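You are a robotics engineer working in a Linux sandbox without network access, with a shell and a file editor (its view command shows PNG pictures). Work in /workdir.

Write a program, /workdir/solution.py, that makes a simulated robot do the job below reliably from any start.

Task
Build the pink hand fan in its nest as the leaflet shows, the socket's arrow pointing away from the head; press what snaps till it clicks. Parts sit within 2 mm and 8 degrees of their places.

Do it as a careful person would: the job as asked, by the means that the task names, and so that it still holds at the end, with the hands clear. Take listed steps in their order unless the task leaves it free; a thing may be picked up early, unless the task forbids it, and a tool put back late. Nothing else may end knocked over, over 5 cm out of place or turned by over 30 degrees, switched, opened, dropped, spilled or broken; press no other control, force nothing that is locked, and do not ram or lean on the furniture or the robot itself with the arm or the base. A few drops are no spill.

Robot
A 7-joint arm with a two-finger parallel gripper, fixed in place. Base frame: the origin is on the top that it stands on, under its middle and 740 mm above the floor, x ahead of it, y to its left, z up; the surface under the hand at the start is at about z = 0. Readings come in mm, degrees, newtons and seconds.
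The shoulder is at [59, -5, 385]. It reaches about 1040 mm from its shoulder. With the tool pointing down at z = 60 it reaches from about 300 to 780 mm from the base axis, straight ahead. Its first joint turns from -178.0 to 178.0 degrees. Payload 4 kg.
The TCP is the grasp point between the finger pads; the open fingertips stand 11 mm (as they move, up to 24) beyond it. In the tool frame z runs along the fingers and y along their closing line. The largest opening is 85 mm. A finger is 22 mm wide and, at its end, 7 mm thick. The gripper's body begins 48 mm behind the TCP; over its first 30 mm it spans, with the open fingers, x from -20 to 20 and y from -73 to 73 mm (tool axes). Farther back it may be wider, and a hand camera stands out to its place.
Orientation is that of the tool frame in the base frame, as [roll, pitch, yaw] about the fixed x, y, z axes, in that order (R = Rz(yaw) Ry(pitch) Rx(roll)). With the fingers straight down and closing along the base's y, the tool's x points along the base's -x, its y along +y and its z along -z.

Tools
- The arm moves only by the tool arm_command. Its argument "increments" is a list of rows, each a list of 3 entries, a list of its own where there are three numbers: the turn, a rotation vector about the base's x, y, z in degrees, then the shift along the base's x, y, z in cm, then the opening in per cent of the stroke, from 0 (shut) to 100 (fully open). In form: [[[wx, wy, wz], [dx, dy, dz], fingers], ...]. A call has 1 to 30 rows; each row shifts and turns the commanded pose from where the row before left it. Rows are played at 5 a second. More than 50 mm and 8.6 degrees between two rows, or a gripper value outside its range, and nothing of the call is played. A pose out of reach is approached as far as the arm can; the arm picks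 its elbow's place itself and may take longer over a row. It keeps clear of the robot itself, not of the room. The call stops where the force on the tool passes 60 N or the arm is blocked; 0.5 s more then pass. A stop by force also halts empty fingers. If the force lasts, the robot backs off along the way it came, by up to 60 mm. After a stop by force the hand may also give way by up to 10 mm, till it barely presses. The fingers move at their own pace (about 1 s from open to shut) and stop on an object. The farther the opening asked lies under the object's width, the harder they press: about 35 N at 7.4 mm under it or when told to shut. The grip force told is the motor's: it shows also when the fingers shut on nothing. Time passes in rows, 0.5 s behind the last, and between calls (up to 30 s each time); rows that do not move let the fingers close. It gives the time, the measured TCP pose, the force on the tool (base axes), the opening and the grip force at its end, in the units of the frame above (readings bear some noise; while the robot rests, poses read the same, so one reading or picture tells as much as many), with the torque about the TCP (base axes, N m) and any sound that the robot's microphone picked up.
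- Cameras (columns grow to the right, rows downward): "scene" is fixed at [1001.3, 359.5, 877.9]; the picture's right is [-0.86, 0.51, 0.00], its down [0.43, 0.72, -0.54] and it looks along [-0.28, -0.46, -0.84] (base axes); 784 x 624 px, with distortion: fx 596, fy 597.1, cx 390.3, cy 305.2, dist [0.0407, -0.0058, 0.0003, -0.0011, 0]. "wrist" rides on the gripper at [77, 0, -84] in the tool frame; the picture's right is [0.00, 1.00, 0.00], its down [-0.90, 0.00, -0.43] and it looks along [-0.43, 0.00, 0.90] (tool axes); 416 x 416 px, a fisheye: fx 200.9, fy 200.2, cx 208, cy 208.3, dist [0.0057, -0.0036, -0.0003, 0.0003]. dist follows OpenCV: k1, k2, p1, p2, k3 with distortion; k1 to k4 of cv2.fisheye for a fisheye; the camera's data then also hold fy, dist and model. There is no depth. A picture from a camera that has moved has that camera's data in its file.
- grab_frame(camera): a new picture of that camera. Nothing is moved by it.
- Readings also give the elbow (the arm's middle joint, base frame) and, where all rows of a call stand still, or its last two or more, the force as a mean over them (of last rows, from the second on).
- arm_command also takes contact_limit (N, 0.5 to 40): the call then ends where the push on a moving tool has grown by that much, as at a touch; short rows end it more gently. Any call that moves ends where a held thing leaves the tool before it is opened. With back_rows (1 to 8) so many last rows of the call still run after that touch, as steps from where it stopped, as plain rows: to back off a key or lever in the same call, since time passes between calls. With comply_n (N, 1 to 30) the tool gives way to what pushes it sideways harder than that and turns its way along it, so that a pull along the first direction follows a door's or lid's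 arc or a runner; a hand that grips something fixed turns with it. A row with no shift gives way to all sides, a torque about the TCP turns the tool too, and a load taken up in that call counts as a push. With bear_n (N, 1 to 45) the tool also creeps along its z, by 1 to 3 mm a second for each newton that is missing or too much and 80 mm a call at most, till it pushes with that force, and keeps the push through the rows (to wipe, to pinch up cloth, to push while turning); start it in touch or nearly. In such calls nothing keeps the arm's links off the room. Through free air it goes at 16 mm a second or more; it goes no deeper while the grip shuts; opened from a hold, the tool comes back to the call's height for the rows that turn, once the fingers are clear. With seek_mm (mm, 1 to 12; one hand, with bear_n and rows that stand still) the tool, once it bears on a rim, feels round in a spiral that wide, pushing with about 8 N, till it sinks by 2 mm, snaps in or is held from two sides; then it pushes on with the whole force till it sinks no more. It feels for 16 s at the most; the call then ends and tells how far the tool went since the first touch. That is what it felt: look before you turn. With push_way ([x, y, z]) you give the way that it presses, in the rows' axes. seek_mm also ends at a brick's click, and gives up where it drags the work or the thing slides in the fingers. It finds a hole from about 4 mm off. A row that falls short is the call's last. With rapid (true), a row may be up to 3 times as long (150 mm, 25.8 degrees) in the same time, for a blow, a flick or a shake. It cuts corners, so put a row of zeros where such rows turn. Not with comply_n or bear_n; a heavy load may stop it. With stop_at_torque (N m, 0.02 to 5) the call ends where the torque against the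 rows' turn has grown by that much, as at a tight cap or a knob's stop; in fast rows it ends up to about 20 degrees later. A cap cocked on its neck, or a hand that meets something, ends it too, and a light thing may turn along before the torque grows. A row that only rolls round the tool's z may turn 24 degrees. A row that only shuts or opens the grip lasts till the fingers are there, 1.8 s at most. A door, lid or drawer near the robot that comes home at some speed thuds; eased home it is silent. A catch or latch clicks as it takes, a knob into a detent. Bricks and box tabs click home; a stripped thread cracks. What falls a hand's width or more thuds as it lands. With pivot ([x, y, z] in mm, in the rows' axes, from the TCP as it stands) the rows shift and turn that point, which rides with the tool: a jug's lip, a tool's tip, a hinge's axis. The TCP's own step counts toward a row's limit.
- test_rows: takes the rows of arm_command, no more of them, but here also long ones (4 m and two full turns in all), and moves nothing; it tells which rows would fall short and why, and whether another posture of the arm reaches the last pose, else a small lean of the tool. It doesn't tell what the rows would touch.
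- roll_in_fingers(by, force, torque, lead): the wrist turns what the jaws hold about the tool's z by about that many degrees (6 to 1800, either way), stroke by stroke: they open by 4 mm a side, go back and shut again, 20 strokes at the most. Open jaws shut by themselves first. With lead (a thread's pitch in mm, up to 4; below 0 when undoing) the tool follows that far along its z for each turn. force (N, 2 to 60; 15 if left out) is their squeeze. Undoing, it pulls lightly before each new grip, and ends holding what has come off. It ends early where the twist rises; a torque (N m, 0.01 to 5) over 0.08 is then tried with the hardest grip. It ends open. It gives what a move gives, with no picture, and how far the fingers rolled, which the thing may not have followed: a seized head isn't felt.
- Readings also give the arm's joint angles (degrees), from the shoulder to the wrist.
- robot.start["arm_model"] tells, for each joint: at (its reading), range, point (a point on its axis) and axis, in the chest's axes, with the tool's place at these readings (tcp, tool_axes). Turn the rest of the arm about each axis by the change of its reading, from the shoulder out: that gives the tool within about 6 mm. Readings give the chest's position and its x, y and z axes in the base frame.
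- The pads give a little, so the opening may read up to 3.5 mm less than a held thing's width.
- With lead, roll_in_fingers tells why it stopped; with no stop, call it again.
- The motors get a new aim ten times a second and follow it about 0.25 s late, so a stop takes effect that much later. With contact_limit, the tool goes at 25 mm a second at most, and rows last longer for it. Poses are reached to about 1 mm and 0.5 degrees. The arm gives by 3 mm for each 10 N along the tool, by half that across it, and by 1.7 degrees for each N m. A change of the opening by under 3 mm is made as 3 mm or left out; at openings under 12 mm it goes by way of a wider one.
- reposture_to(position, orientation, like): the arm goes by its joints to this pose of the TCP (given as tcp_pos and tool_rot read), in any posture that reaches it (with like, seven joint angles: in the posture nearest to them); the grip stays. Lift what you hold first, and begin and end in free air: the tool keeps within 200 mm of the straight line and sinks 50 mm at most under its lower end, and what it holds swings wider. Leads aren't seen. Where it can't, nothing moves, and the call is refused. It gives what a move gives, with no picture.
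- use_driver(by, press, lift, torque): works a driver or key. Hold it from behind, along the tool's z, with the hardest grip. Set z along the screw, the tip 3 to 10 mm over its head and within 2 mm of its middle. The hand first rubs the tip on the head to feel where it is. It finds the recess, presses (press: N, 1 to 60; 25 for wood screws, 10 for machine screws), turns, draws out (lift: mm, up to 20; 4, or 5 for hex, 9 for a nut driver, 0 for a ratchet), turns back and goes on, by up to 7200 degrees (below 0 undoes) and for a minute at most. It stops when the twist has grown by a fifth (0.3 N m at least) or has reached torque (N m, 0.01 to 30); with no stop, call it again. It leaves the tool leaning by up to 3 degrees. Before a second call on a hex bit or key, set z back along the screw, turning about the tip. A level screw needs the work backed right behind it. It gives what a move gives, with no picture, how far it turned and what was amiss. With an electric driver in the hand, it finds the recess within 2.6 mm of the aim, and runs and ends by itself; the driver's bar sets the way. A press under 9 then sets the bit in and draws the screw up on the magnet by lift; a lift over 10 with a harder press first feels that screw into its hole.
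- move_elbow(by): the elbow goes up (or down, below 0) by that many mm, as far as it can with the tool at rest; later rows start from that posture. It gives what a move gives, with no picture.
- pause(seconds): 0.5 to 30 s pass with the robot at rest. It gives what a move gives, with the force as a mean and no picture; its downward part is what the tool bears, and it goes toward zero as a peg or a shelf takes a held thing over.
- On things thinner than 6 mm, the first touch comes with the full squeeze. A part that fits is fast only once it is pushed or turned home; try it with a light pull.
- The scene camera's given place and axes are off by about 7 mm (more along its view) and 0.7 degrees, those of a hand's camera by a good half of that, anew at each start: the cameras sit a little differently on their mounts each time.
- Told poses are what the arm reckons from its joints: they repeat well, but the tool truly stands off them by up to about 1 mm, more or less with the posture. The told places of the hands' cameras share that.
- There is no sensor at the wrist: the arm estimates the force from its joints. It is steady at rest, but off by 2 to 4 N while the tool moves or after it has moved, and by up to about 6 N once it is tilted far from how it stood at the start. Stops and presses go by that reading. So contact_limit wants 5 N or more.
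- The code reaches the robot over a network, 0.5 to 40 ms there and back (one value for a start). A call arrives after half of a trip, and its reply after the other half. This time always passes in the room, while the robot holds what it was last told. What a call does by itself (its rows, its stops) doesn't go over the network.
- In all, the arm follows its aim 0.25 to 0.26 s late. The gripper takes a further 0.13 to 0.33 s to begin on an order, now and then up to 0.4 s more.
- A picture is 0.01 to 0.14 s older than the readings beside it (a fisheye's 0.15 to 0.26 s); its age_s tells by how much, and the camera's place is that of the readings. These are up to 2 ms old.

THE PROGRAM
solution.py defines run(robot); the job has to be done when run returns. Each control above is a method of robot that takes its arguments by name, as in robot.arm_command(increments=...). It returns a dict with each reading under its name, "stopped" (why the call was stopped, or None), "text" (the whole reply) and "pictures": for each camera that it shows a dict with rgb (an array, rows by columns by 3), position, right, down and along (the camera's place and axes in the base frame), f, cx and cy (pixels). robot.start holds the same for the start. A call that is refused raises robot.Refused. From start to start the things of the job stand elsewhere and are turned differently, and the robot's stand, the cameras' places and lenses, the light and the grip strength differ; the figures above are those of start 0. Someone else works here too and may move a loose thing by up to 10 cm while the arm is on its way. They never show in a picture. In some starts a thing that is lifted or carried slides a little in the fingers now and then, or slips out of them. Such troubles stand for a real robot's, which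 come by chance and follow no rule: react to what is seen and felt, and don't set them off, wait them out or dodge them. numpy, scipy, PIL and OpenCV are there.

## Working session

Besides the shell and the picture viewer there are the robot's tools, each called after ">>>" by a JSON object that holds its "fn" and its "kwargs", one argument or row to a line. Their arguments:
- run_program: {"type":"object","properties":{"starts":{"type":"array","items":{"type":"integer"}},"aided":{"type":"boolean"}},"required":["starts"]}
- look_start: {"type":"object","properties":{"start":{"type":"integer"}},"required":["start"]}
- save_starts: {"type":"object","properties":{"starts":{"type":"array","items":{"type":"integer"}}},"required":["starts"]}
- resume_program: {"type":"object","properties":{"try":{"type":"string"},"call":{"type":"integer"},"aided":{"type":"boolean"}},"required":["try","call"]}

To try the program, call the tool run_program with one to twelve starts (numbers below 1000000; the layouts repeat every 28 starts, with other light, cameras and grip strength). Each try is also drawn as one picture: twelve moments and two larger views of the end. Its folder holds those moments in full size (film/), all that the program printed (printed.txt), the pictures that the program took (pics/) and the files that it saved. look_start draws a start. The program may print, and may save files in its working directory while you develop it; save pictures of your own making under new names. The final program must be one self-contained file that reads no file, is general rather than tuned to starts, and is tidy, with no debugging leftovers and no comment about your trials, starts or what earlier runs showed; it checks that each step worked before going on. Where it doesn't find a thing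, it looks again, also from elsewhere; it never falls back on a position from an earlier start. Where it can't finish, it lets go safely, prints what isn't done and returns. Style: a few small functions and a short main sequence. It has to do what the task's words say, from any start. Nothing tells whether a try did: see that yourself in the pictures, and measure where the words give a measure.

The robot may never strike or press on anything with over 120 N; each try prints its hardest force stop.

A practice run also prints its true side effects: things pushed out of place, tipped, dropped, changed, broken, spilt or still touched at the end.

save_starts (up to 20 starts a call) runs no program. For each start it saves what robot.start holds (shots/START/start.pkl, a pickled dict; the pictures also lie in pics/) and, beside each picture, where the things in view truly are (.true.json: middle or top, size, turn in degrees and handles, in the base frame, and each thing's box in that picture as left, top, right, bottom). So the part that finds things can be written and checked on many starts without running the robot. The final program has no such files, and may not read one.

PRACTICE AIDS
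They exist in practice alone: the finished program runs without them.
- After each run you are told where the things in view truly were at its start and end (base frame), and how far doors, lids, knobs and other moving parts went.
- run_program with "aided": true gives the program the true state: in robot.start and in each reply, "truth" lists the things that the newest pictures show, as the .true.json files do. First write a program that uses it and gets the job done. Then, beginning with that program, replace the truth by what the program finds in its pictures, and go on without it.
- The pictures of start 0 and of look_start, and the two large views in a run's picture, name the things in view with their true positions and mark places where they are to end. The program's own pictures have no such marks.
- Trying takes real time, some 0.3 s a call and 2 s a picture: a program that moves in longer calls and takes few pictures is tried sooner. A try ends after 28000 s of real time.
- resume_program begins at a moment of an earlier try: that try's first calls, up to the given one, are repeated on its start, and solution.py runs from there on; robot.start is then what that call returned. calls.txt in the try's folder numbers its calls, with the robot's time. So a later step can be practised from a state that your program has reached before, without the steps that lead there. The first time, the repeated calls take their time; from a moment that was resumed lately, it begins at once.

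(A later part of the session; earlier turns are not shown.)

>>> {"fn": "run_program", "kwargs": {
  "starts": [0,10,7],
  "aided": true
}}

```text
start 0: the program ran to its end; ended at 219 s after 105 calls; force stops 0; side effects: none; picture: runs/082_start0/film.png
truly, at the start (base frame, mm): ribbed handle shell middle [688.0, -318.0, 11.0], turned 93.0 degrees; charging socket block middle [693.0, -428.0, 14.0], turned 93.0 degrees; fan battery cell middle [514.0, -111.0, 9.0], turned 78.0 degrees; switch board middle [618.0, -277.0, 10.0], turned 93.0 degrees; head housing middle [778.0, 170.0, 31.0], turned 94.0 degrees; small motor middle [787.0, 266.0, 19.0], turned 94.0 degrees; front grille middle [649.0, 149.0, 8.0], turned 94.0 degrees; cell clip middle [621.0, -347.0, 11.0], turned 93.0 degrees; button cap middle [624.0, -416.0, 10.0], turned 93.0 degrees; loose impeller middle [723.0, 248.0, 12.0], turned 94.0 degrees; display cap middle [714.0, 156.0, 8.0], turned 94.0 degrees; front ring middle [640.0, 239.0, 9.0], turned 94.0 degrees; handle cover middle [556.0, -349.0, 13.0], turned 93.0 degrees; hand fan leaflet middle [341.0, -136.0, 133.0], turned 89.0 degrees; handle parts tray middle [624.0, -346.0, 7.0], turned 93.0 degrees
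truly, at the end (base frame, mm): ribbed handle shell middle [688.0, -318.0, 11.0], turned 93.0 degrees; charging socket block middle [672.0, -414.0, 14.0], turned 89.0 degrees; fan battery cell middle [514.0, -111.0, 9.0], turned 78.0 degrees; switch board middle [618.0, -277.0, 10.0], turned 93.0 degrees; head housing middle [778.0, 170.0, 31.0], turned 94.0 degrees; small motor middle [787.0, 266.0, 19.0], turned 94.0 degrees; front grille middle [649.0, 149.0, 8.0], turned 94.0 degrees; cell clip middle [621.0, -347.0, 11.0], turned 93.0 degrees; button cap middle [765.0, -114.0, 6.0], turned 91.0 degrees; loose impeller middle [723.0, 248.0, 12.0], turned 94.0 degrees; display cap middle [714.0, 156.0, 8.0], turned 94.0 degrees; front ring middle [640.0, 239.0, 9.0], turned 94.0 degrees; handle cover middle [556.0, -350.0, 13.0], turned 93.0 degrees; handle parts tray middle [624.0, -346.0, 7.0], turned 93.0 degrees; hand fan leaflet middle [341.0, -136.0, 133.0], turned 89.0 degrees; head parts tray middle [711.0, 198.0, 7.0], turned 94.0 degrees

start 10: the program ran to its end; ended at 609 s after 306 calls; force stops 0; side effects: none; picture: runs/082_start10/film.png
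truly, at the start (base frame, mm): ribbed handle shell middle [633.0, -228.0, 11.0], turned 89.0 degrees; charging socket block middle [630.0, -338.0, 14.0], turned 89.0 degrees; fan battery cell middle [465.0, -28.0, 9.0], turned 83.0 degrees; switch board middle [566.0, -182.0, 10.0], turned 89.0 degrees; head housing middle [684.0, 220.0, 31.0], turned 76.0 degrees; small motor middle [721.0, 308.0, 19.0], turned 76.0 degrees; front grille middle [555.0, 239.0, 8.0], turned 76.0 degrees; cell clip middle [564.0, -252.0, 11.0], turned 89.0 degrees; button cap middle [563.0, -322.0, 10.0], turned 89.0 degrees; loose impeller middle [655.0, 311.0, 12.0], turned 76.0 degrees; display cap middle [618.0, 225.0, 8.0], turned 76.0 degrees; front ring middle [574.0, 327.0, 9.0], turned 76.0 degrees; handle cover middle [499.0, -250.0, 13.0], turned 89.0 degrees; hand fan leaflet middle [304.0, 24.0, 133.0], turned 84.0 degrees; head parts tray middle [629.0, 267.0, 7.0], turned 76.0 degrees; handle parts tray middle [567.0, -252.0, 7.0], turned 89.0 degrees
truly, at the end (base frame, mm): ribbed handle shell middle [633.0, -228.0, 11.0], turned 89.0 degrees; charging socket block middle [536.0, -32.0, 10.0], turned 92.0 degrees; fan battery cell middle [465.0, -28.0, 9.0], turned 83.0 degrees; switch board middle [566.0, -182.0, 10.0], turned 89.0 degrees; head housing middle [684.0, 220.0, 31.0], turned 76.0 degrees; small motor middle [721.0, 308.0, 19.0], turned 76.0 degrees; front grille middle [555.0, 239.0, 8.0], turned 76.0 degrees; cell clip middle [564.0, -252.0, 11.0], turned 89.0 degrees; button cap middle [564.0, -322.0, 10.0], turned -91.0 degrees; loose impeller middle [655.0, 311.0, 12.0], turned 76.0 degrees; display cap middle [618.0, 225.0, 8.0], turned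 76.0 degrees; front ring middle [574.0, 327.0, 9.0], turned 76.0 degrees; handle cover middle [499.0, -250.0, 13.0], turned 89.0 degrees; handle parts tray middle [567.0, -252.0, 7.0], turned 89.0 degrees; hand fan leaflet middle [304.0, 24.0, 133.0], turned 84.0 degrees; head parts tray middle [629.0, 267.0, 7.0], turned 76.0 degrees

start 7: the program ran to its end; ended at 230 s after 115 calls; force stops 0; side effects: none; picture: runs/082_start7/film.png
truly, at the start (base frame, mm): ribbed handle shell middle [684.0, -225.0, 11.0], turned 87.0 degrees; charging socket block middle [678.0, -335.0, 14.0], turned 87.0 degrees; fan battery cell middle [530.0, 88.0, 9.0], turned 58.0 degrees; switch board middle [618.0, -177.0, 10.0], turned 87.0 degrees; head housing middle [651.0, 249.0, 31.0], turned 85.0 degrees; small motor middle [675.0, 342.0, 19.0], turned 85.0 degrees; front grille middle [520.0, 249.0, 8.0], turned 85.0 degrees; cell clip middle [615.0, -247.0, 11.0], turned 87.0 degrees; button cap middle [611.0, -316.0, 10.0], turned 87.0 degrees; loose impeller middle [609.0, 335.0, 12.0], turned 85.0 degrees; display cap middle [585.0, 244.0, 8.0], turned 85.0 degrees; front ring middle [526.0, 338.0, 9.0], turned 85.0 degrees; handle cover middle [550.0, -243.0, 13.0], turned 87.0 degrees; hand fan leaflet middle [355.0, -91.0, 133.0], turned 96.0 degrees; handle parts tray middle [618.0, -247.0, 7.0], turned 87.0 degrees
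truly, at the end (base frame, mm): ribbed handle shell middle [684.0, -225.0, 11.0], turned 87.0 degrees; fan battery cell middle [530.0, 88.0, 9.0], turned 58.0 degrees; switch board middle [619.0, -177.0, 10.0], turned 87.0 degrees; head housing middle [651.0, 249.0, 31.0], turned 85.0 degrees; small motor middle [675.0, 342.0, 19.0], turned 85.0 degrees; front grille middle [520.0, 249.0, 8.0], turned 85.0 degrees; cell clip middle [615.0, -247.0, 11.0], turned 87.0 degrees; button cap middle [764.0, -13.0, 6.0], turned 90.0 degrees; loose impeller middle [609.0, 335.0, 12.0], turned 85.0 degrees; display cap middle [585.0, 244.0, 8.0], turned 85.0 degrees; front ring middle [526.0, 338.0, 9.0], turned 85.0 degrees; handle cover middle [550.0, -243.0, 13.0], turned 87.0 degrees; handle parts tray middle [618.0, -247.0, 7.0], turned 87.0 degrees; hand fan leaflet middle [355.0, -91.0, 133.0], turned 96.0 degrees; head parts tray middle [589.0, 287.0, 7.0], turned 85.0 degrees
```

```bash
cd /workdir && for d in runs/082*; do echo $d; grep -E " odd |STOP" $d/log.txt | cut -c1-110 | head -50; done
```

```text
runs/082_start0
  34 odd STAGED button cap [-111.1 20.84] 10.00 -1.00 -21.48
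  51 odd GOT button cap 17 calls; tray moved [0.00 0.00 0.00 0.00] F 1.64
  67 odd STAGED socket block [-110.3 -40.28] 14.00 -1.00 -17.47
  84 odd GOT socket block 17 calls; tray moved [0.00 0.00 0.00 0.00] F 1.82
 103 odd FAILED button cap the hand did not get to the button cap
runs/082_start10
  34 odd STAGED button cap [-114.4 20.01] 10.00 0.00 -23.98
  40 odd narrow button cap [4.32 3.98 14.13]
  42 odd grasp button cap [0.12 6.78 12.53] 16.80
  43 odd miss the button cap could not be gripped.
  49 odd narrow button cap [4.13 3.88 16.03]
  51 odd grasp button cap [0.03 6.98 13.33] 16.80
  52 odd miss the button cap could not be gripped.
  58 odd narrow button cap [2.44 3.12 16.63]
  71 odd GOT button cap 37 calls; tray moved [0.00 0.00 0.00 0.00] F 12.76
  87 odd STAGED socket block [-109.3 -39.91] 14.00 -1.00 -20.05
 101 odd narrow socket block [3.02 3.81 11.27]
 103 odd grasp socket block [0.62 6.11 2.67] 24.70
 104 odd miss the socket block could not be gripped.
 110 odd narrow socket block [3.38 4.02 12.27]
 112 odd grasp socket block [0.28 6.92 10.27] 24.70
 113 odd miss the socket block could not be gripped.
 119 odd narrow socket block [4.75 4.51 14.47]
 121 odd grasp socket block [0.55 6.91 16.17] 25.20
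 122 odd miss the socket block could not be gripped.
 128 odd narrow socket block [5.41 4.23 12.97]
 130 odd grasp socket block [0.21 6.43 13.17] 24.70
 131 odd miss the socket block could not be gripped.
 133 odd strays socket block [605.7 -361.3 4.00 88.02 8.00 20.00]
 137 odd narrow socket block [4.11 3.90 13.47]
 139 odd grasp socket block [0.71 7.60 13.57] 25.70
 140 odd miss the socket block could not be gripped.
 142 odd strays socket block [605.7 -361.0 4.00 88.26 8.00 20.00]
 146 odd narrow socket block [3.78 4.29 12.97]
 156 odd strays socket block [704.1 -13.92 0.00 88.26 17.51 22.20] [703.9 -14.00 0.00 89.93 8.00 20.00]
 171 odd GOT socket block 84 calls; tray moved [0.00 0.00 0.00 0.00] F 13.84
 199 odd STAGED button cap [-108.3 74.12] 11.00 163.00 -16.91
 201 odd strays button cap [491.0 -360.2 4.00 82.57 14.53 12.80] [491.0 -359.5 4.00 90.07 12.00 12.00]
 205 odd narrow button cap [1.95 3.95 19.40]
 207 odd grasp button cap [1.25 7.25 19.60] 20.90
 211 odd pulled button cap [19.14 27.25 9.66]
 212 odd miss the button cap could not be gripped.
 214 odd strays button cap [490.0 -356.5 4.00 90.07 14.01 12.01] [489.6 -359.1 4.00 90.07 12.00 12.00]
 216 odd strays button cap [490.5 -360.0 4.00 90.07 15.00 11.01] [490.7 -358.9 4.00 90.07 12.00 12.00]
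 218 odd narrow button cap [2.18 2.41 21.79]
 228 odd strays button cap [508.0 46.13 0.00 270.1 15.01 12.01] [508.5 47.03 0.00 270.1 12.00 12.00]
 243 odd GOT button cap 44 calls; tray moved [0.00 0.00 0.00 0.00] F 9.44
 271 odd STAGED socket block [-101.0 -59.77] 8.00 0.00 -12.08
 273 odd strays socket block [623.8 -355.0 4.00 87.91 28.35 22.77] [625.0 -351.0 4.00 90.75 8.00 20.00]
 277 odd narrow socket block [-0.12 0.61 26.84]
 287 odd strays socket block [505.0 52.12 0.00 270.1 21.02 20.02]
 302 odd GOT socket block 31 calls; tray moved [0.00 0.00 0.00 0.00] F 4.03
 304 STOP stopped in row 6: the held thing left the tool; the commanded pose is now the measured one
 304 odd FAILED socket block the socket block was lost on its way
runs/082_start7
  34 odd STAGED button cap [-112.2 20.16] 10.00 0.00 -18.52
  40 odd narrow button cap [1.00 1.89 12.66]
  43 odd grasp button cap [0.20 6.59 -0.34] 0.00
  44 odd miss the button cap could not be gripped.
  59 odd GOT button cap 25 calls; tray moved [0.00 0.00 0.00 0.00] F 7.32
  75 odd STAGED socket block [-109.1 -39.76] 14.00 -1.00 -18.53
  81 odd narrow socket block [1.12 2.35 11.57]
  94 odd GOT socket block 19 calls; tray moved [0.00 0.00 0.00 0.00] F 5.94
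 113 odd FAILED button cap the hand did not get to the button cap
```

```bash
cd /workdir && wc -l dev/main.py && sed -n 1,420p dev/main.py
```

```text
1271 dev/main.py
"""Builds the hand fan in its nest, in the order of the leaflet.

Lengths are in mm, angles in degrees. A part's own frame has its origin under its middle, x towards
the fan's head and z up; the nest's frame is that of the seated handle shell, at table height.
A pose of a thing is [x, y, z, yaw]. A pose of the hand is [x, y, z, yaw, lean], taken at the TCP:
yaw is the side on which the camera rides, and a positive lean lowers the camera.
"""
from dataclasses import dataclass, replace
from functools import partial
from itertools import product, takewhile

import cv2
import numpy as np
from scipy.optimize import least_squares
from scipy.spatial.transform import Rotation as Rot

SHOULDER = np.array([60.0, 0.0, 385.0])
WRIST_TO_TCP = 309.5
WRIST_RANGE = (252.0, 724.0)   # distances from shoulder to wrist at which the arm works well
STROKE = 85.0
CAMERA_AHEAD = 77.0            # from the TCP along the tool's x
TRAY_FLOOR, TRAY_RIM = 4.0, 14.0
HIGH_Z = 370.0                 # TCP height at which the hand passes over the leaflet
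LOOK_Z = 90.0                  # TCP height at which open fingertips clear the whole fan
LOOSE_TOP = 38.0               # height of the nest's cradle and of the loose parts, but for the housing
HEAD_X = 96.5                  # from the middle of the shell to the axis of the head
# The turns and the shifts by which a part that rests on the rim of its seat is tried again.
TWISTS = (1, 2, *range(-1, -13, -1), *range(2, 13), 0)
DABS = sorted(product(1.3 * np.arange(-3, 4), (-1.2, 0, 1.2)),
              key=lambda shift: np.hypot(shift[0], 1.5 * shift[1] - 0.7))[:17] + [(0, 0)]


class Failed(Exception):
    """A step did not work."""


class Missed(Failed):
    """A try did not work, but another may."""


class Lost(Missed):
    """The part has left the hand."""


# ---------------------------------------------------------------- shapes and parts

def disc(r, x=0.0):
    a = np.linspace(0, 2 * np.pi, 48, endpoint=False)
    return np.stack([x + r * np.cos(a), r * np.sin(a)], 1)


def box(length, width, x=0.0, y=0.0, r=0.0):
    a = np.radians(np.linspace(0, 90, 7) + 90 * np.arange(4)[:, None])
    corners = np.array([[1, 1], [-1, 1], [-1, -1], [1, -1]]) * [length / 2 - r, width / 2 - r]
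    return (corners[:, None] + r * np.stack([np.cos(a), np.sin(a)], -1)).reshape(-1, 2) + [x, y]


def edge(shape, top, foot=None, hole=False, where=None):
    """Points on a wall's outline as rows of x, y, normal x, normal y, top z and foot z."""
    ring = np.vstack([shape, shape[:1]])
    run = np.r_[0, np.cumsum(np.linalg.norm(np.diff(ring, axis=0), axis=1))]
    n = int(np.clip(run[-1] / 1.5, 32, 160))

    def at(s):
        return np.stack([np.interp(s, run, c) for c in ring.T], 1)

    s = (np.arange(n) + 0.5) * run[-1] / n
    along = at(s + 0.6) - at(s - 0.6)
    size = np.linalg.norm(along, axis=1)
    normal = along[:, ::-1] / size[:, None] * ([-1, 1] if hole else [1, -1])
    rows = np.column_stack([at(s), normal, np.full(n, top), np.full(n, top if foot is None else foot)])
    return rows[(size > 1.17) & (True if where is None else where(*at(s).T))]


def roller_edge(length, r):
    """The outline of a cylinder that lies along x."""
    rows = edge(box(length, 2 * r), r)
    rows[:, 4:] += np.sqrt(np.maximum(r * r - rows[:, 1:2] ** 2, 0))
    return rows


@dataclass(eq=False)
class Part:
    name: str
    patches: list           # how it looks from above: (outline, height, colours), the first being its body
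    edges: list             # outlines for the fine fit
    width: float = 0.0      # between the fingers
    grip: float = 0.0       # height of the fingertips when it is held for fitting
    low: float = 0.0        # the lowest that the fingertips may go beside it
    seat: tuple = ()        # x and z of its origin in the nest
    height: float = 0.0
    period: int = 0         # it looks the same after this turn; 0 if it is round
    marks: tuple = ()       # bright points that show which way it faces
    around: str = 'tray navy table'
    snaps: bool = False
    firm: bool = False      # it sits firmly enough in the fingers to be pushed home with them
    slide: float = 0.0      # the way that it sinks by itself, where the fingers can't follow
    room: float = 12.0      # how much wider than it the fingers come down on it
    spare: float = 4.0      # how far the fingers may open at its seat
    lean: int = 0           # the most that the hand may lean while fitting it
    turns: tuple = (0,)     # the yaws of the hand against the part with which it may be fitted
    askew: int = 15         # the most that the fingers may stand askew when they only fetch it
    ledge: bool = False     # the fingertips are set down on it, at the height of the grip
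    feel: tuple = ()        # the gap and the height at which the fingertips rest on it, unless shut on its top
    setback: float = 0.0    # how far behind it the hand stands to look at it
    fallen: bool = False    # this is no more than the rough outline of a part that lies anyhow
    host: 'Part' = None     # the part in which it is seated, unless that is the nest

    @property
    def faces(self):
        """Whether it matters which way it is turned."""
        return bool(self.period or self.marks)

    @property
    def flat(self):
        return self.height < radius(self)

    @property
    def size(self):
        return max(2 * radius(self), self.height)

    @property
    def thickness(self):
        return min(self.width, self.height)

    @property
    def long(self):
        return radius(self) > 31

    @property
    def colour(self):
        return self.patches[0][2].split()[0]


HANDLE = box(120, 40, r=6)
ROUND = dict(turns=range(-90, 91, 5), askew=90, setback=CAMERA_AHEAD)
NEST = Part('nest', [(box(220, 90, 31.5), 12, 'grey'), (box(130, 54), 12, 'black')],
            [edge(box(220.3, 90.6, 31.5), 8, where=lambda x, y: x > -55),
             edge(disc(28.6, HEAD_X), 19.5, 8, hole=True),
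             edge(box(200, 53.6), 25, 8, where=lambda x, y: abs(x) < 33)], period=360)
SHELL = Part('handle shell', [(HANDLE, 13, 'pink')],
             [edge(HANDLE, 13, where=lambda x, y: abs(y) > 10)],
             width=40, grip=3, low=1.5, feel=(31, 13), seat=(0, 25), height=13, period=360, lean=20, spare=10,
             marks=[(x, s * y, 12) for x, y in ((-36, 14.5), (9, 16.5)) for s in (-1, 1)])
BLOCK = Part('socket block', [(box(8, 20), 19, 'navy'), (box(6, 9), 19, None)],
             [edge(box(8, 20), 19, 1.5), edge(np.array([[2.9, -4.3], [2.9, 4.3], [-3.6, 0]]), 19)],
             width=20, grip=13.5, low=3, host=SHELL, seat=(-53.3, 26.5), height=19, period=360,
             around='tray table', marks=[(2.3, -2.5, 19), (2.3, 2.5, 19)])
CELL = Part('battery cell', [(box(65, 18), 9, 'teal')], [roller_edge(65, 9)],
            width=17.7, grip=4.5, low=4, host=SHELL, seat=(-13.5, 26.3), height=18, period=180, slide=7.8, setback=45,
            around='tray navy table black')
CLIP = Part('cell clip', [(box(14, 24), 15, 'black')], [edge(box(14, 24), 14.5, 12)],
            width=24, grip=8.5, low=3, host=SHELL, seat=(-13.6, 32.5), height=15, period=180, snaps=True, firm=True)
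BOARD = Part('switch board', [(box(23, 31), 1.6, 'green table brass'), (box(13, 13), 8, 'grey brass')],
             [edge(box(23, 31), 1.2, -0.5), edge(box(12, 12), 6.8)],
             width=12, grip=3.6, low=3, host=SHELL, seat=(34.2, 34.3), height=11, period=180, feel=(16, 4.2))
BUTTON = Part('button cap', [(disc(6), 9.5, 'pink')], [edge(disc(5.5), 9.5, -0.5)],
              width=11.7, grip=4, low=2, host=SHELL, seat=(34.2, 41.5), height=11, snaps=True, firm=True,
              turns=range(-90, 91, 5), askew=90)
HOUSING = Part('head housing', [(disc(27.9), 54, 'pink'), (disc(17), 54, None)],
               [edge(disc(24), 50, hole=True), edge(disc(10.6), 28),
                edge(box(40, 15.2, -30), 37.5, where=lambda x, y: abs(x + 37) < 3)],
               width=55, grip=41, low=39.5, feel=(46, 54), seat=(HEAD_X, 8), height=54, lean=12, spare=10,
               turns=(-90, 90), askew=90, setback=CAMERA_AHEAD,
               marks=[(x, y, 37.5) for x in (-44, -41, -38) for y in np.arange(-8, 8.5)])
MOTOR = Part('motor', [(disc(7.7), 22, 'grey pink'), (disc(3), 22, None)], [edge(disc(7.5), 22)],
             width=15.8, grip=14.5, low=8, host=HOUSING, seat=(HEAD_X, 25.7), height=29, slide=5.3, spare=1.7,
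             **ROUND)
IMPELLER = Part('impeller', [(disc(21), 9, 'grey black'), (disc(9), 9, 'grey')], [edge(disc(6.1), 17)],
                width=13.5, grip=8.5, low=9.5, ledge=True, host=HOUSING, seat=(HEAD_X, 40), height=17,
                snaps=True, firm=True, **ROUND)
GRILLE = Part('front grille', [(disc(26), 4, 'pink grey'), (disc(22), 4, 'tray navy table grey black'),
                               (disc(15), 4, None), (disc(12.4), 8, 'pink')],
              [edge(disc(23), 4, hole=True), edge(disc(12.4), 8)],
              width=24.2, grip=4, low=4.5, ledge=True, feel=(16, 8), host=HOUSING, seat=(HEAD_X, 58), height=8,
              spare=7, **ROUND)
CAP = Part('display cap', [(disc(12), 7, 'black grey')], [edge(disc(12), 7, 4)],
           width=23.8, grip=3.5, low=2, host=GRILLE, seat=(HEAD_X, 61), height=8, snaps=True, spare=7, **ROUND)
RING = Part('front ring', [(disc(29.5), 9, 'grey'), (disc(23), 9, 'tray navy table black')], [edge(disc(28.1), 10)],
            width=56.8, grip=6.5, low=6.5, feel=(46, 10), host=HOUSING, seat=(HEAD_X, 58.5), height=10,
            snaps=True, spare=10, **ROUND)
COVER = Part('handle cover', [(HANDLE, 16, 'pink')],
             [edge(box(116, 38.7, 1, r=6), 16, where=lambda x, y: x < 50), edge(disc(6.5, 34.2), 16, hole=True)],
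             width=40, grip=8, low=6.5, host=SHELL, seat=(0, 33), height=18, period=360, lean=12,
             snaps=True, firm=True, spare=10, marks=[(-34.2, 0, 18)])
STEPS = [SHELL, BLOCK, CELL, CLIP, BOARD, BUTTON, HOUSING, MOTOR, IMPELLER, GRILLE, CAP, RING, COVER]

TABLE = np.array([60.0, 85.0, 77.0])
PINKNESS = np.array([1.0, -0.85, 0.0])
COLOURS = {
    'table': [TABLE, (40, 60, 55), (80, 108, 98)],
    'tray': [(48, 114, 182), (75, 135, 205), (105, 155, 220), (28, 85, 140)],
    'pink': [(245, 190, 192), (200, 150, 153), (120, 85, 87), (128, 100, 118), (60, 38, 41), (225, 205, 208)],
    'navy': [(42, 72, 128), (20, 43, 90), (62, 90, 150)],
    'teal': [(45, 160, 152), (25, 125, 118)],
    'green': [(55, 110, 65), (34, 78, 47)],
    'black': [(64, 66, 69), (36, 37, 39)],
    'grey': [(145, 149, 157), (102, 109, 123), (122, 128, 126), (215, 220, 222)],
    'brass': [(215, 180, 70), (150, 130, 80)],
}


def wrap(angle, period=360):
    return (angle + period / 2) % period - period / 2


def turned(points, yaw):
    """Points turned about the z axis."""
    points = np.array(points, float)
    c, s = np.cos(np.radians(yaw)), np.sin(np.radians(yaw))
    points[..., :2] = points[..., :2] @ [[c, s], [-s, c]]
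    return points


def placed(points, pose):
    return turned(points, pose[3]) + pose[:3]


def apart(a, b):
    """The distance as seen from above."""
    return np.linalg.norm(np.asarray(a)[..., :2] - np.asarray(b)[..., :2], axis=-1)


def after(part):
    return STEPS[STEPS.index(part) + 1:]


def radius(part):
    return np.linalg.norm(part.patches[0][0], axis=1).max()


def hand_rotation(yaw, lean):
    return Rot.from_euler('xyz', [180, lean, yaw], degrees=True)


def tip_length(gap):
    """How far the fingertips stand beyond the TCP."""
    return np.interp(gap, [12.5, 26, 42.2, 53, 64.4, 75, 85], [23.8, 23.6, 21.9, 20.1, 17.5, 14.5, 10.8])


# ---------------------------------------------------------------- seeing

def colour_features(rgb):
    r, g, b = np.log(np.moveaxis(np.asarray(rgb, np.float32), -1, 0) + 12)
    return np.stack([r - g, 1.3 * (b - g), 0.45 * g], -1)


PALETTE = colour_features([c for shades in COLOURS.values() for c in shades])
PALETTE_NAMES = np.array([name for name, shades in COLOURS.items() for _ in shades])


def white_balance(rgb):
    """Gains that bring the green table top to its known colour."""
    pixels = cv2.blur(rgb, (3, 3)).reshape(-1, 3).astype(float)
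    r, g, b = pixels.T
    return TABLE / np.median(pixels[(g > 1.15 * r) & (g < 2 * r) & (g > 0.98 * b) & (g < 1.5 * b) & (g > 25)], 0)


class View:
    """A picture, the camera that took it and, for the wrist camera, the hand that is in its way."""

    def __init__(self, picture, reading=None, mount=np.zeros(6), gains=None):
        self.picture, self.reading = picture, reading
        self.gains = white_balance(picture['rgb']) if gains is None else gains
        self.rgb = (picture['rgb'] * self.gains).astype(np.float32)
        self.given = Rot.from_matrix(np.array([picture[k] for k in ('right', 'down', 'along')], float).T)
        self.remount(mount)

    def remount(self, mount):
        """Corrects the camera's place by a turn and a shift in its own axes."""
        self.origin = self.picture['position'] + self.given.apply(mount[3:])
        self.axes = (self.given * Rot.from_rotvec(mount[:3], degrees=True)).as_matrix()

    def project(self, points):
        x, y, z = np.moveaxis((points - self.origin) @ self.axes, -1, 0)
        p, k = self.picture, self.picture['dist']
        if p['model'] == 'fisheye':
            r = np.hypot(x, y) + 1e-9
            t = np.arctan2(r, z)
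            scale = t * np.polyval([*k[3::-1], 1], t * t) / r
        else:
            z = np.maximum(z, 0.7 * np.hypot(x, y))
            scale = np.polyval([k[1], k[0], 1], (x * x + y * y) / z ** 2) / z
        return np.stack([p['cx'] + p['f'] * x * scale, p['cy'] + p['fy'] * y * scale], -1)

    def shows(self, points):
        """Which points are in the picture and not behind the fingers."""
        h, w = self.rgb.shape[:2]
        off = self.project(points) - [w / 2, h / 2]
        if self.reading is None:
            return np.all(abs(off) < [w / 2 - 2, h / 2 - 2], -1)
        seen = np.linalg.norm(off, axis=-1) < w / 2 - 4
        tool = Rot.from_euler('xyz', self.reading['tool_rot'], degrees=True).as_matrix()
        eye, ray = (self.origin - self.reading['tcp_pos']) @ tool, (points - self.origin) @ tool
        gap = self.reading['finger_gap']
        for face in (11, -11):
            share = (face - eye[0]) / np.minimum(ray[..., 0], -1e-6)
            _, y, z = np.moveaxis(eye + np.minimum(share, 1)[..., None] * ray, -1, 0)
            seen &= (share > 1) | (z > tip_length(gap) + 3) | ((abs(y) < gap / 2 - 2) & (z > -30))
        return seen

    def sample(self, pixels):
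        pixels = pixels.astype(np.float32)
        return cv2.remap(self.rgb, pixels[..., 0], pixels[..., 1], cv2.INTER_CUBIC).clip(0)

    def colours(self, points):
        """The names of the colours at a grid of points."""
        rgb = self.sample(self.project(points))
        nearest = np.argmax(colour_features(rgb) @ PALETTE.T - 0.5 * (PALETTE ** 2).sum(1), -1)
        names = np.where((rgb / self.gains).min(-1) > 200, 'glare', PALETTE_NAMES[nearest])
        return np.where(self.shows(points), names, '')


def coloured(names, colours):
    """Which of the named colours are among those wanted. Glare may be either of the pale ones."""
    return np.isin(names, colours.split() + ['glare'] * ('pink' in colours or 'grey' in colours))


def grid(centre, z, half, step):
    a = np.arange(-int(half / step), int(half / step) + 1) * step
    return np.stack(np.broadcast_arrays(centre[0] + a, centre[1] + a[:, None], z), -1)


def stencil(part, yaw, slant, half, step):
    """Masks of a part from above, each with the colours that belong there.

    What lies 1 mm under the top of its body is seen shifted by slant.
    """
    top = part.patches[0][1]

    def fill(shape, heights, grow):
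        points = np.vstack([turned(shape, yaw) + (top - z) * slant for z in heights])
        mask = np.zeros((2 * half + 1,) * 2, np.uint8)
        cv2.fillConvexPoly(mask, cv2.convexHull(np.int32((points / step + half) * 16)), 1, shift=4)
        kernel = cv2.getStructuringElement(cv2.MORPH_ELLIPSE, (2 * abs(grow) + 1,) * 2)
        return (cv2.dilate if grow > 0 else cv2.erode)(mask, kernel) > 0

    body = part.patches[0][0]
    masks = [(fill(body, (0, top), 4) & ~fill(body, (0, top), 1), part.around)]
    for shape, z, colours in part.patches:
        masks = [(mask & ~fill(shape, [z], 0), names) for mask, names in masks] + [(fill(shape, [z], -1), colours)]
    return [(np.float32(mask / max(mask.sum(), 1)), colours) for mask, colours in masks if colours]


def match(view, part, centre, spread, step=1.0):
    """The likeliest pose of an upright part within spread of centre, and its score from 0 to 1."""
    top = part.patches[0][1]
    slant = (view.origin[:2] - centre[:2]) / view.origin[2]
    half = int((radius(part) + top * np.linalg.norm(slant)) / step) + 6
    points = grid(centre, TRAY_FLOOR + top, spread + half * step, step)
    names = view.colours(points)
    maps = {colours: np.float32(coloured(names, colours)) for _, colours in stencil(part, 0, slant, half, step)}
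    best = 0.0, None
    for yaw in range(0, max(part.period, 1), 6 if half * step > 45 else 10):
        score = cv2.blur(np.prod([cv2.matchTemplate(maps[colours], mask, cv2.TM_CCORR)
                                  for mask, colours in stencil(part, yaw, slant, half, step)], 0), (3, 3))
        i, j = np.unravel_index(score.argmax(), score.shape)
        if score[i, j] > best[0]:
            best = score[i, j], np.array([*points[i + half, j + half, :2], 0, yaw])
    return best


def floor_height(view, part, pose):
    """The height of what a part lies on: a tray, the cell's dark rest or the table."""
    rim = edge(*part.patches[0][:2])
    names = view.colours(placed(np.column_stack([rim[:, :2] + 5 * rim[:, 2:4], rim[:, 4]]), pose)[None])
    if coloured(names, 'tray navy').mean() > 0.4:
        return TRAY_FLOOR
    return 3.0 if part is CELL and (names == 'black').mean() > 0.2 else 0.0


def edge_points(view, rows, pose):
    """The outline as this view sees it: a wall that faces the camera ends at its foot."""
    points = placed(rows[:, [0, 1, 4]], pose)
    normals = turned(rows[:, 2:4], pose[3])
    facing = ((view.origin - points)[:, :2] * normals).sum(1) > 0
    points[facing, 2] = pose[2] + rows[facing, 5]
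    return points, np.column_stack([normals, 0 * facing])


def measure_edge(view, rows, pose, reach):
    """Finds an outline within reach pixels: its points in the part's frame, the pixels and their normals."""
    points, normals = edge_points(view, rows, pose)
    seen = view.shows(points) & view.shows(points + 2 * normals)
    if seen.sum() < 3:
        return np.zeros((0, 3)), np.zeros((0, 2)), np.zeros((0, 2))
    points, normals = points[seen], normals[seen]
    pixels = view.project(points)
    along = view.project(points + 0.1 * turned(normals, 90)) - pixels
    along /= np.linalg.norm(along, axis=1, keepdims=True)
    across = turned(along, 90)
    offsets = np.arange(-reach - 1.5, reach + 1.6, 0.25)
    lines = pixels[:, None] + offsets[:, None] * across[:, None]
    profiles = sum(view.sample(lines + k * along[:, None]) ** 1.5 for k in (-1, 0, 1))
    contrast = np.median(profiles[:, offsets < -1].mean(1) - profiles[:, offsets > 1].mean(1), 0)
    slope = (profiles[:, :-6] - profiles[:, 6:]) @ contrast
    offsets = offsets[3:-3]
    i = np.argmax((slope * np.exp(-0.5 * (offsets / (reach + 1)) ** 2))[:, 1:-1], 1) + 1
    before, peak, after = (slope[np.arange(len(i)), i + k] for k in (-1, 0, 1))
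    shift = offsets[i] + 0.25 * np.clip(0.5 * (before - after) / np.minimum(before - 2 * peak + after, -1e-6), -2, 2)
    good = (peak > 0.2 * np.median(abs(peak))) & (abs(shift) < reach + 0.3)
    own = turned(points - pose[:3], -pose[3])
    return own[good], (pixels + shift[:, None] * across)[good], across[good]


def refine(views, part, pose, free=(0, 1, 3), mount=None, reaches=(5, 3, 2, 1.5)):
    """Fits a part's edges in the views, and the camera's mount too if one is given.

    Returns the pose, the mount and the share of the edges that was found where it belongs.
    """
    pose, free = np.array(pose, float), list(free)
    extra = 0 if mount is None else 6

    def unpack(d):
        moved = pose.copy()
        moved[free] += d[:len(free)]
        if extra:
            for view in views:
                view.remount(mount + d[-6:])
        return moved
```

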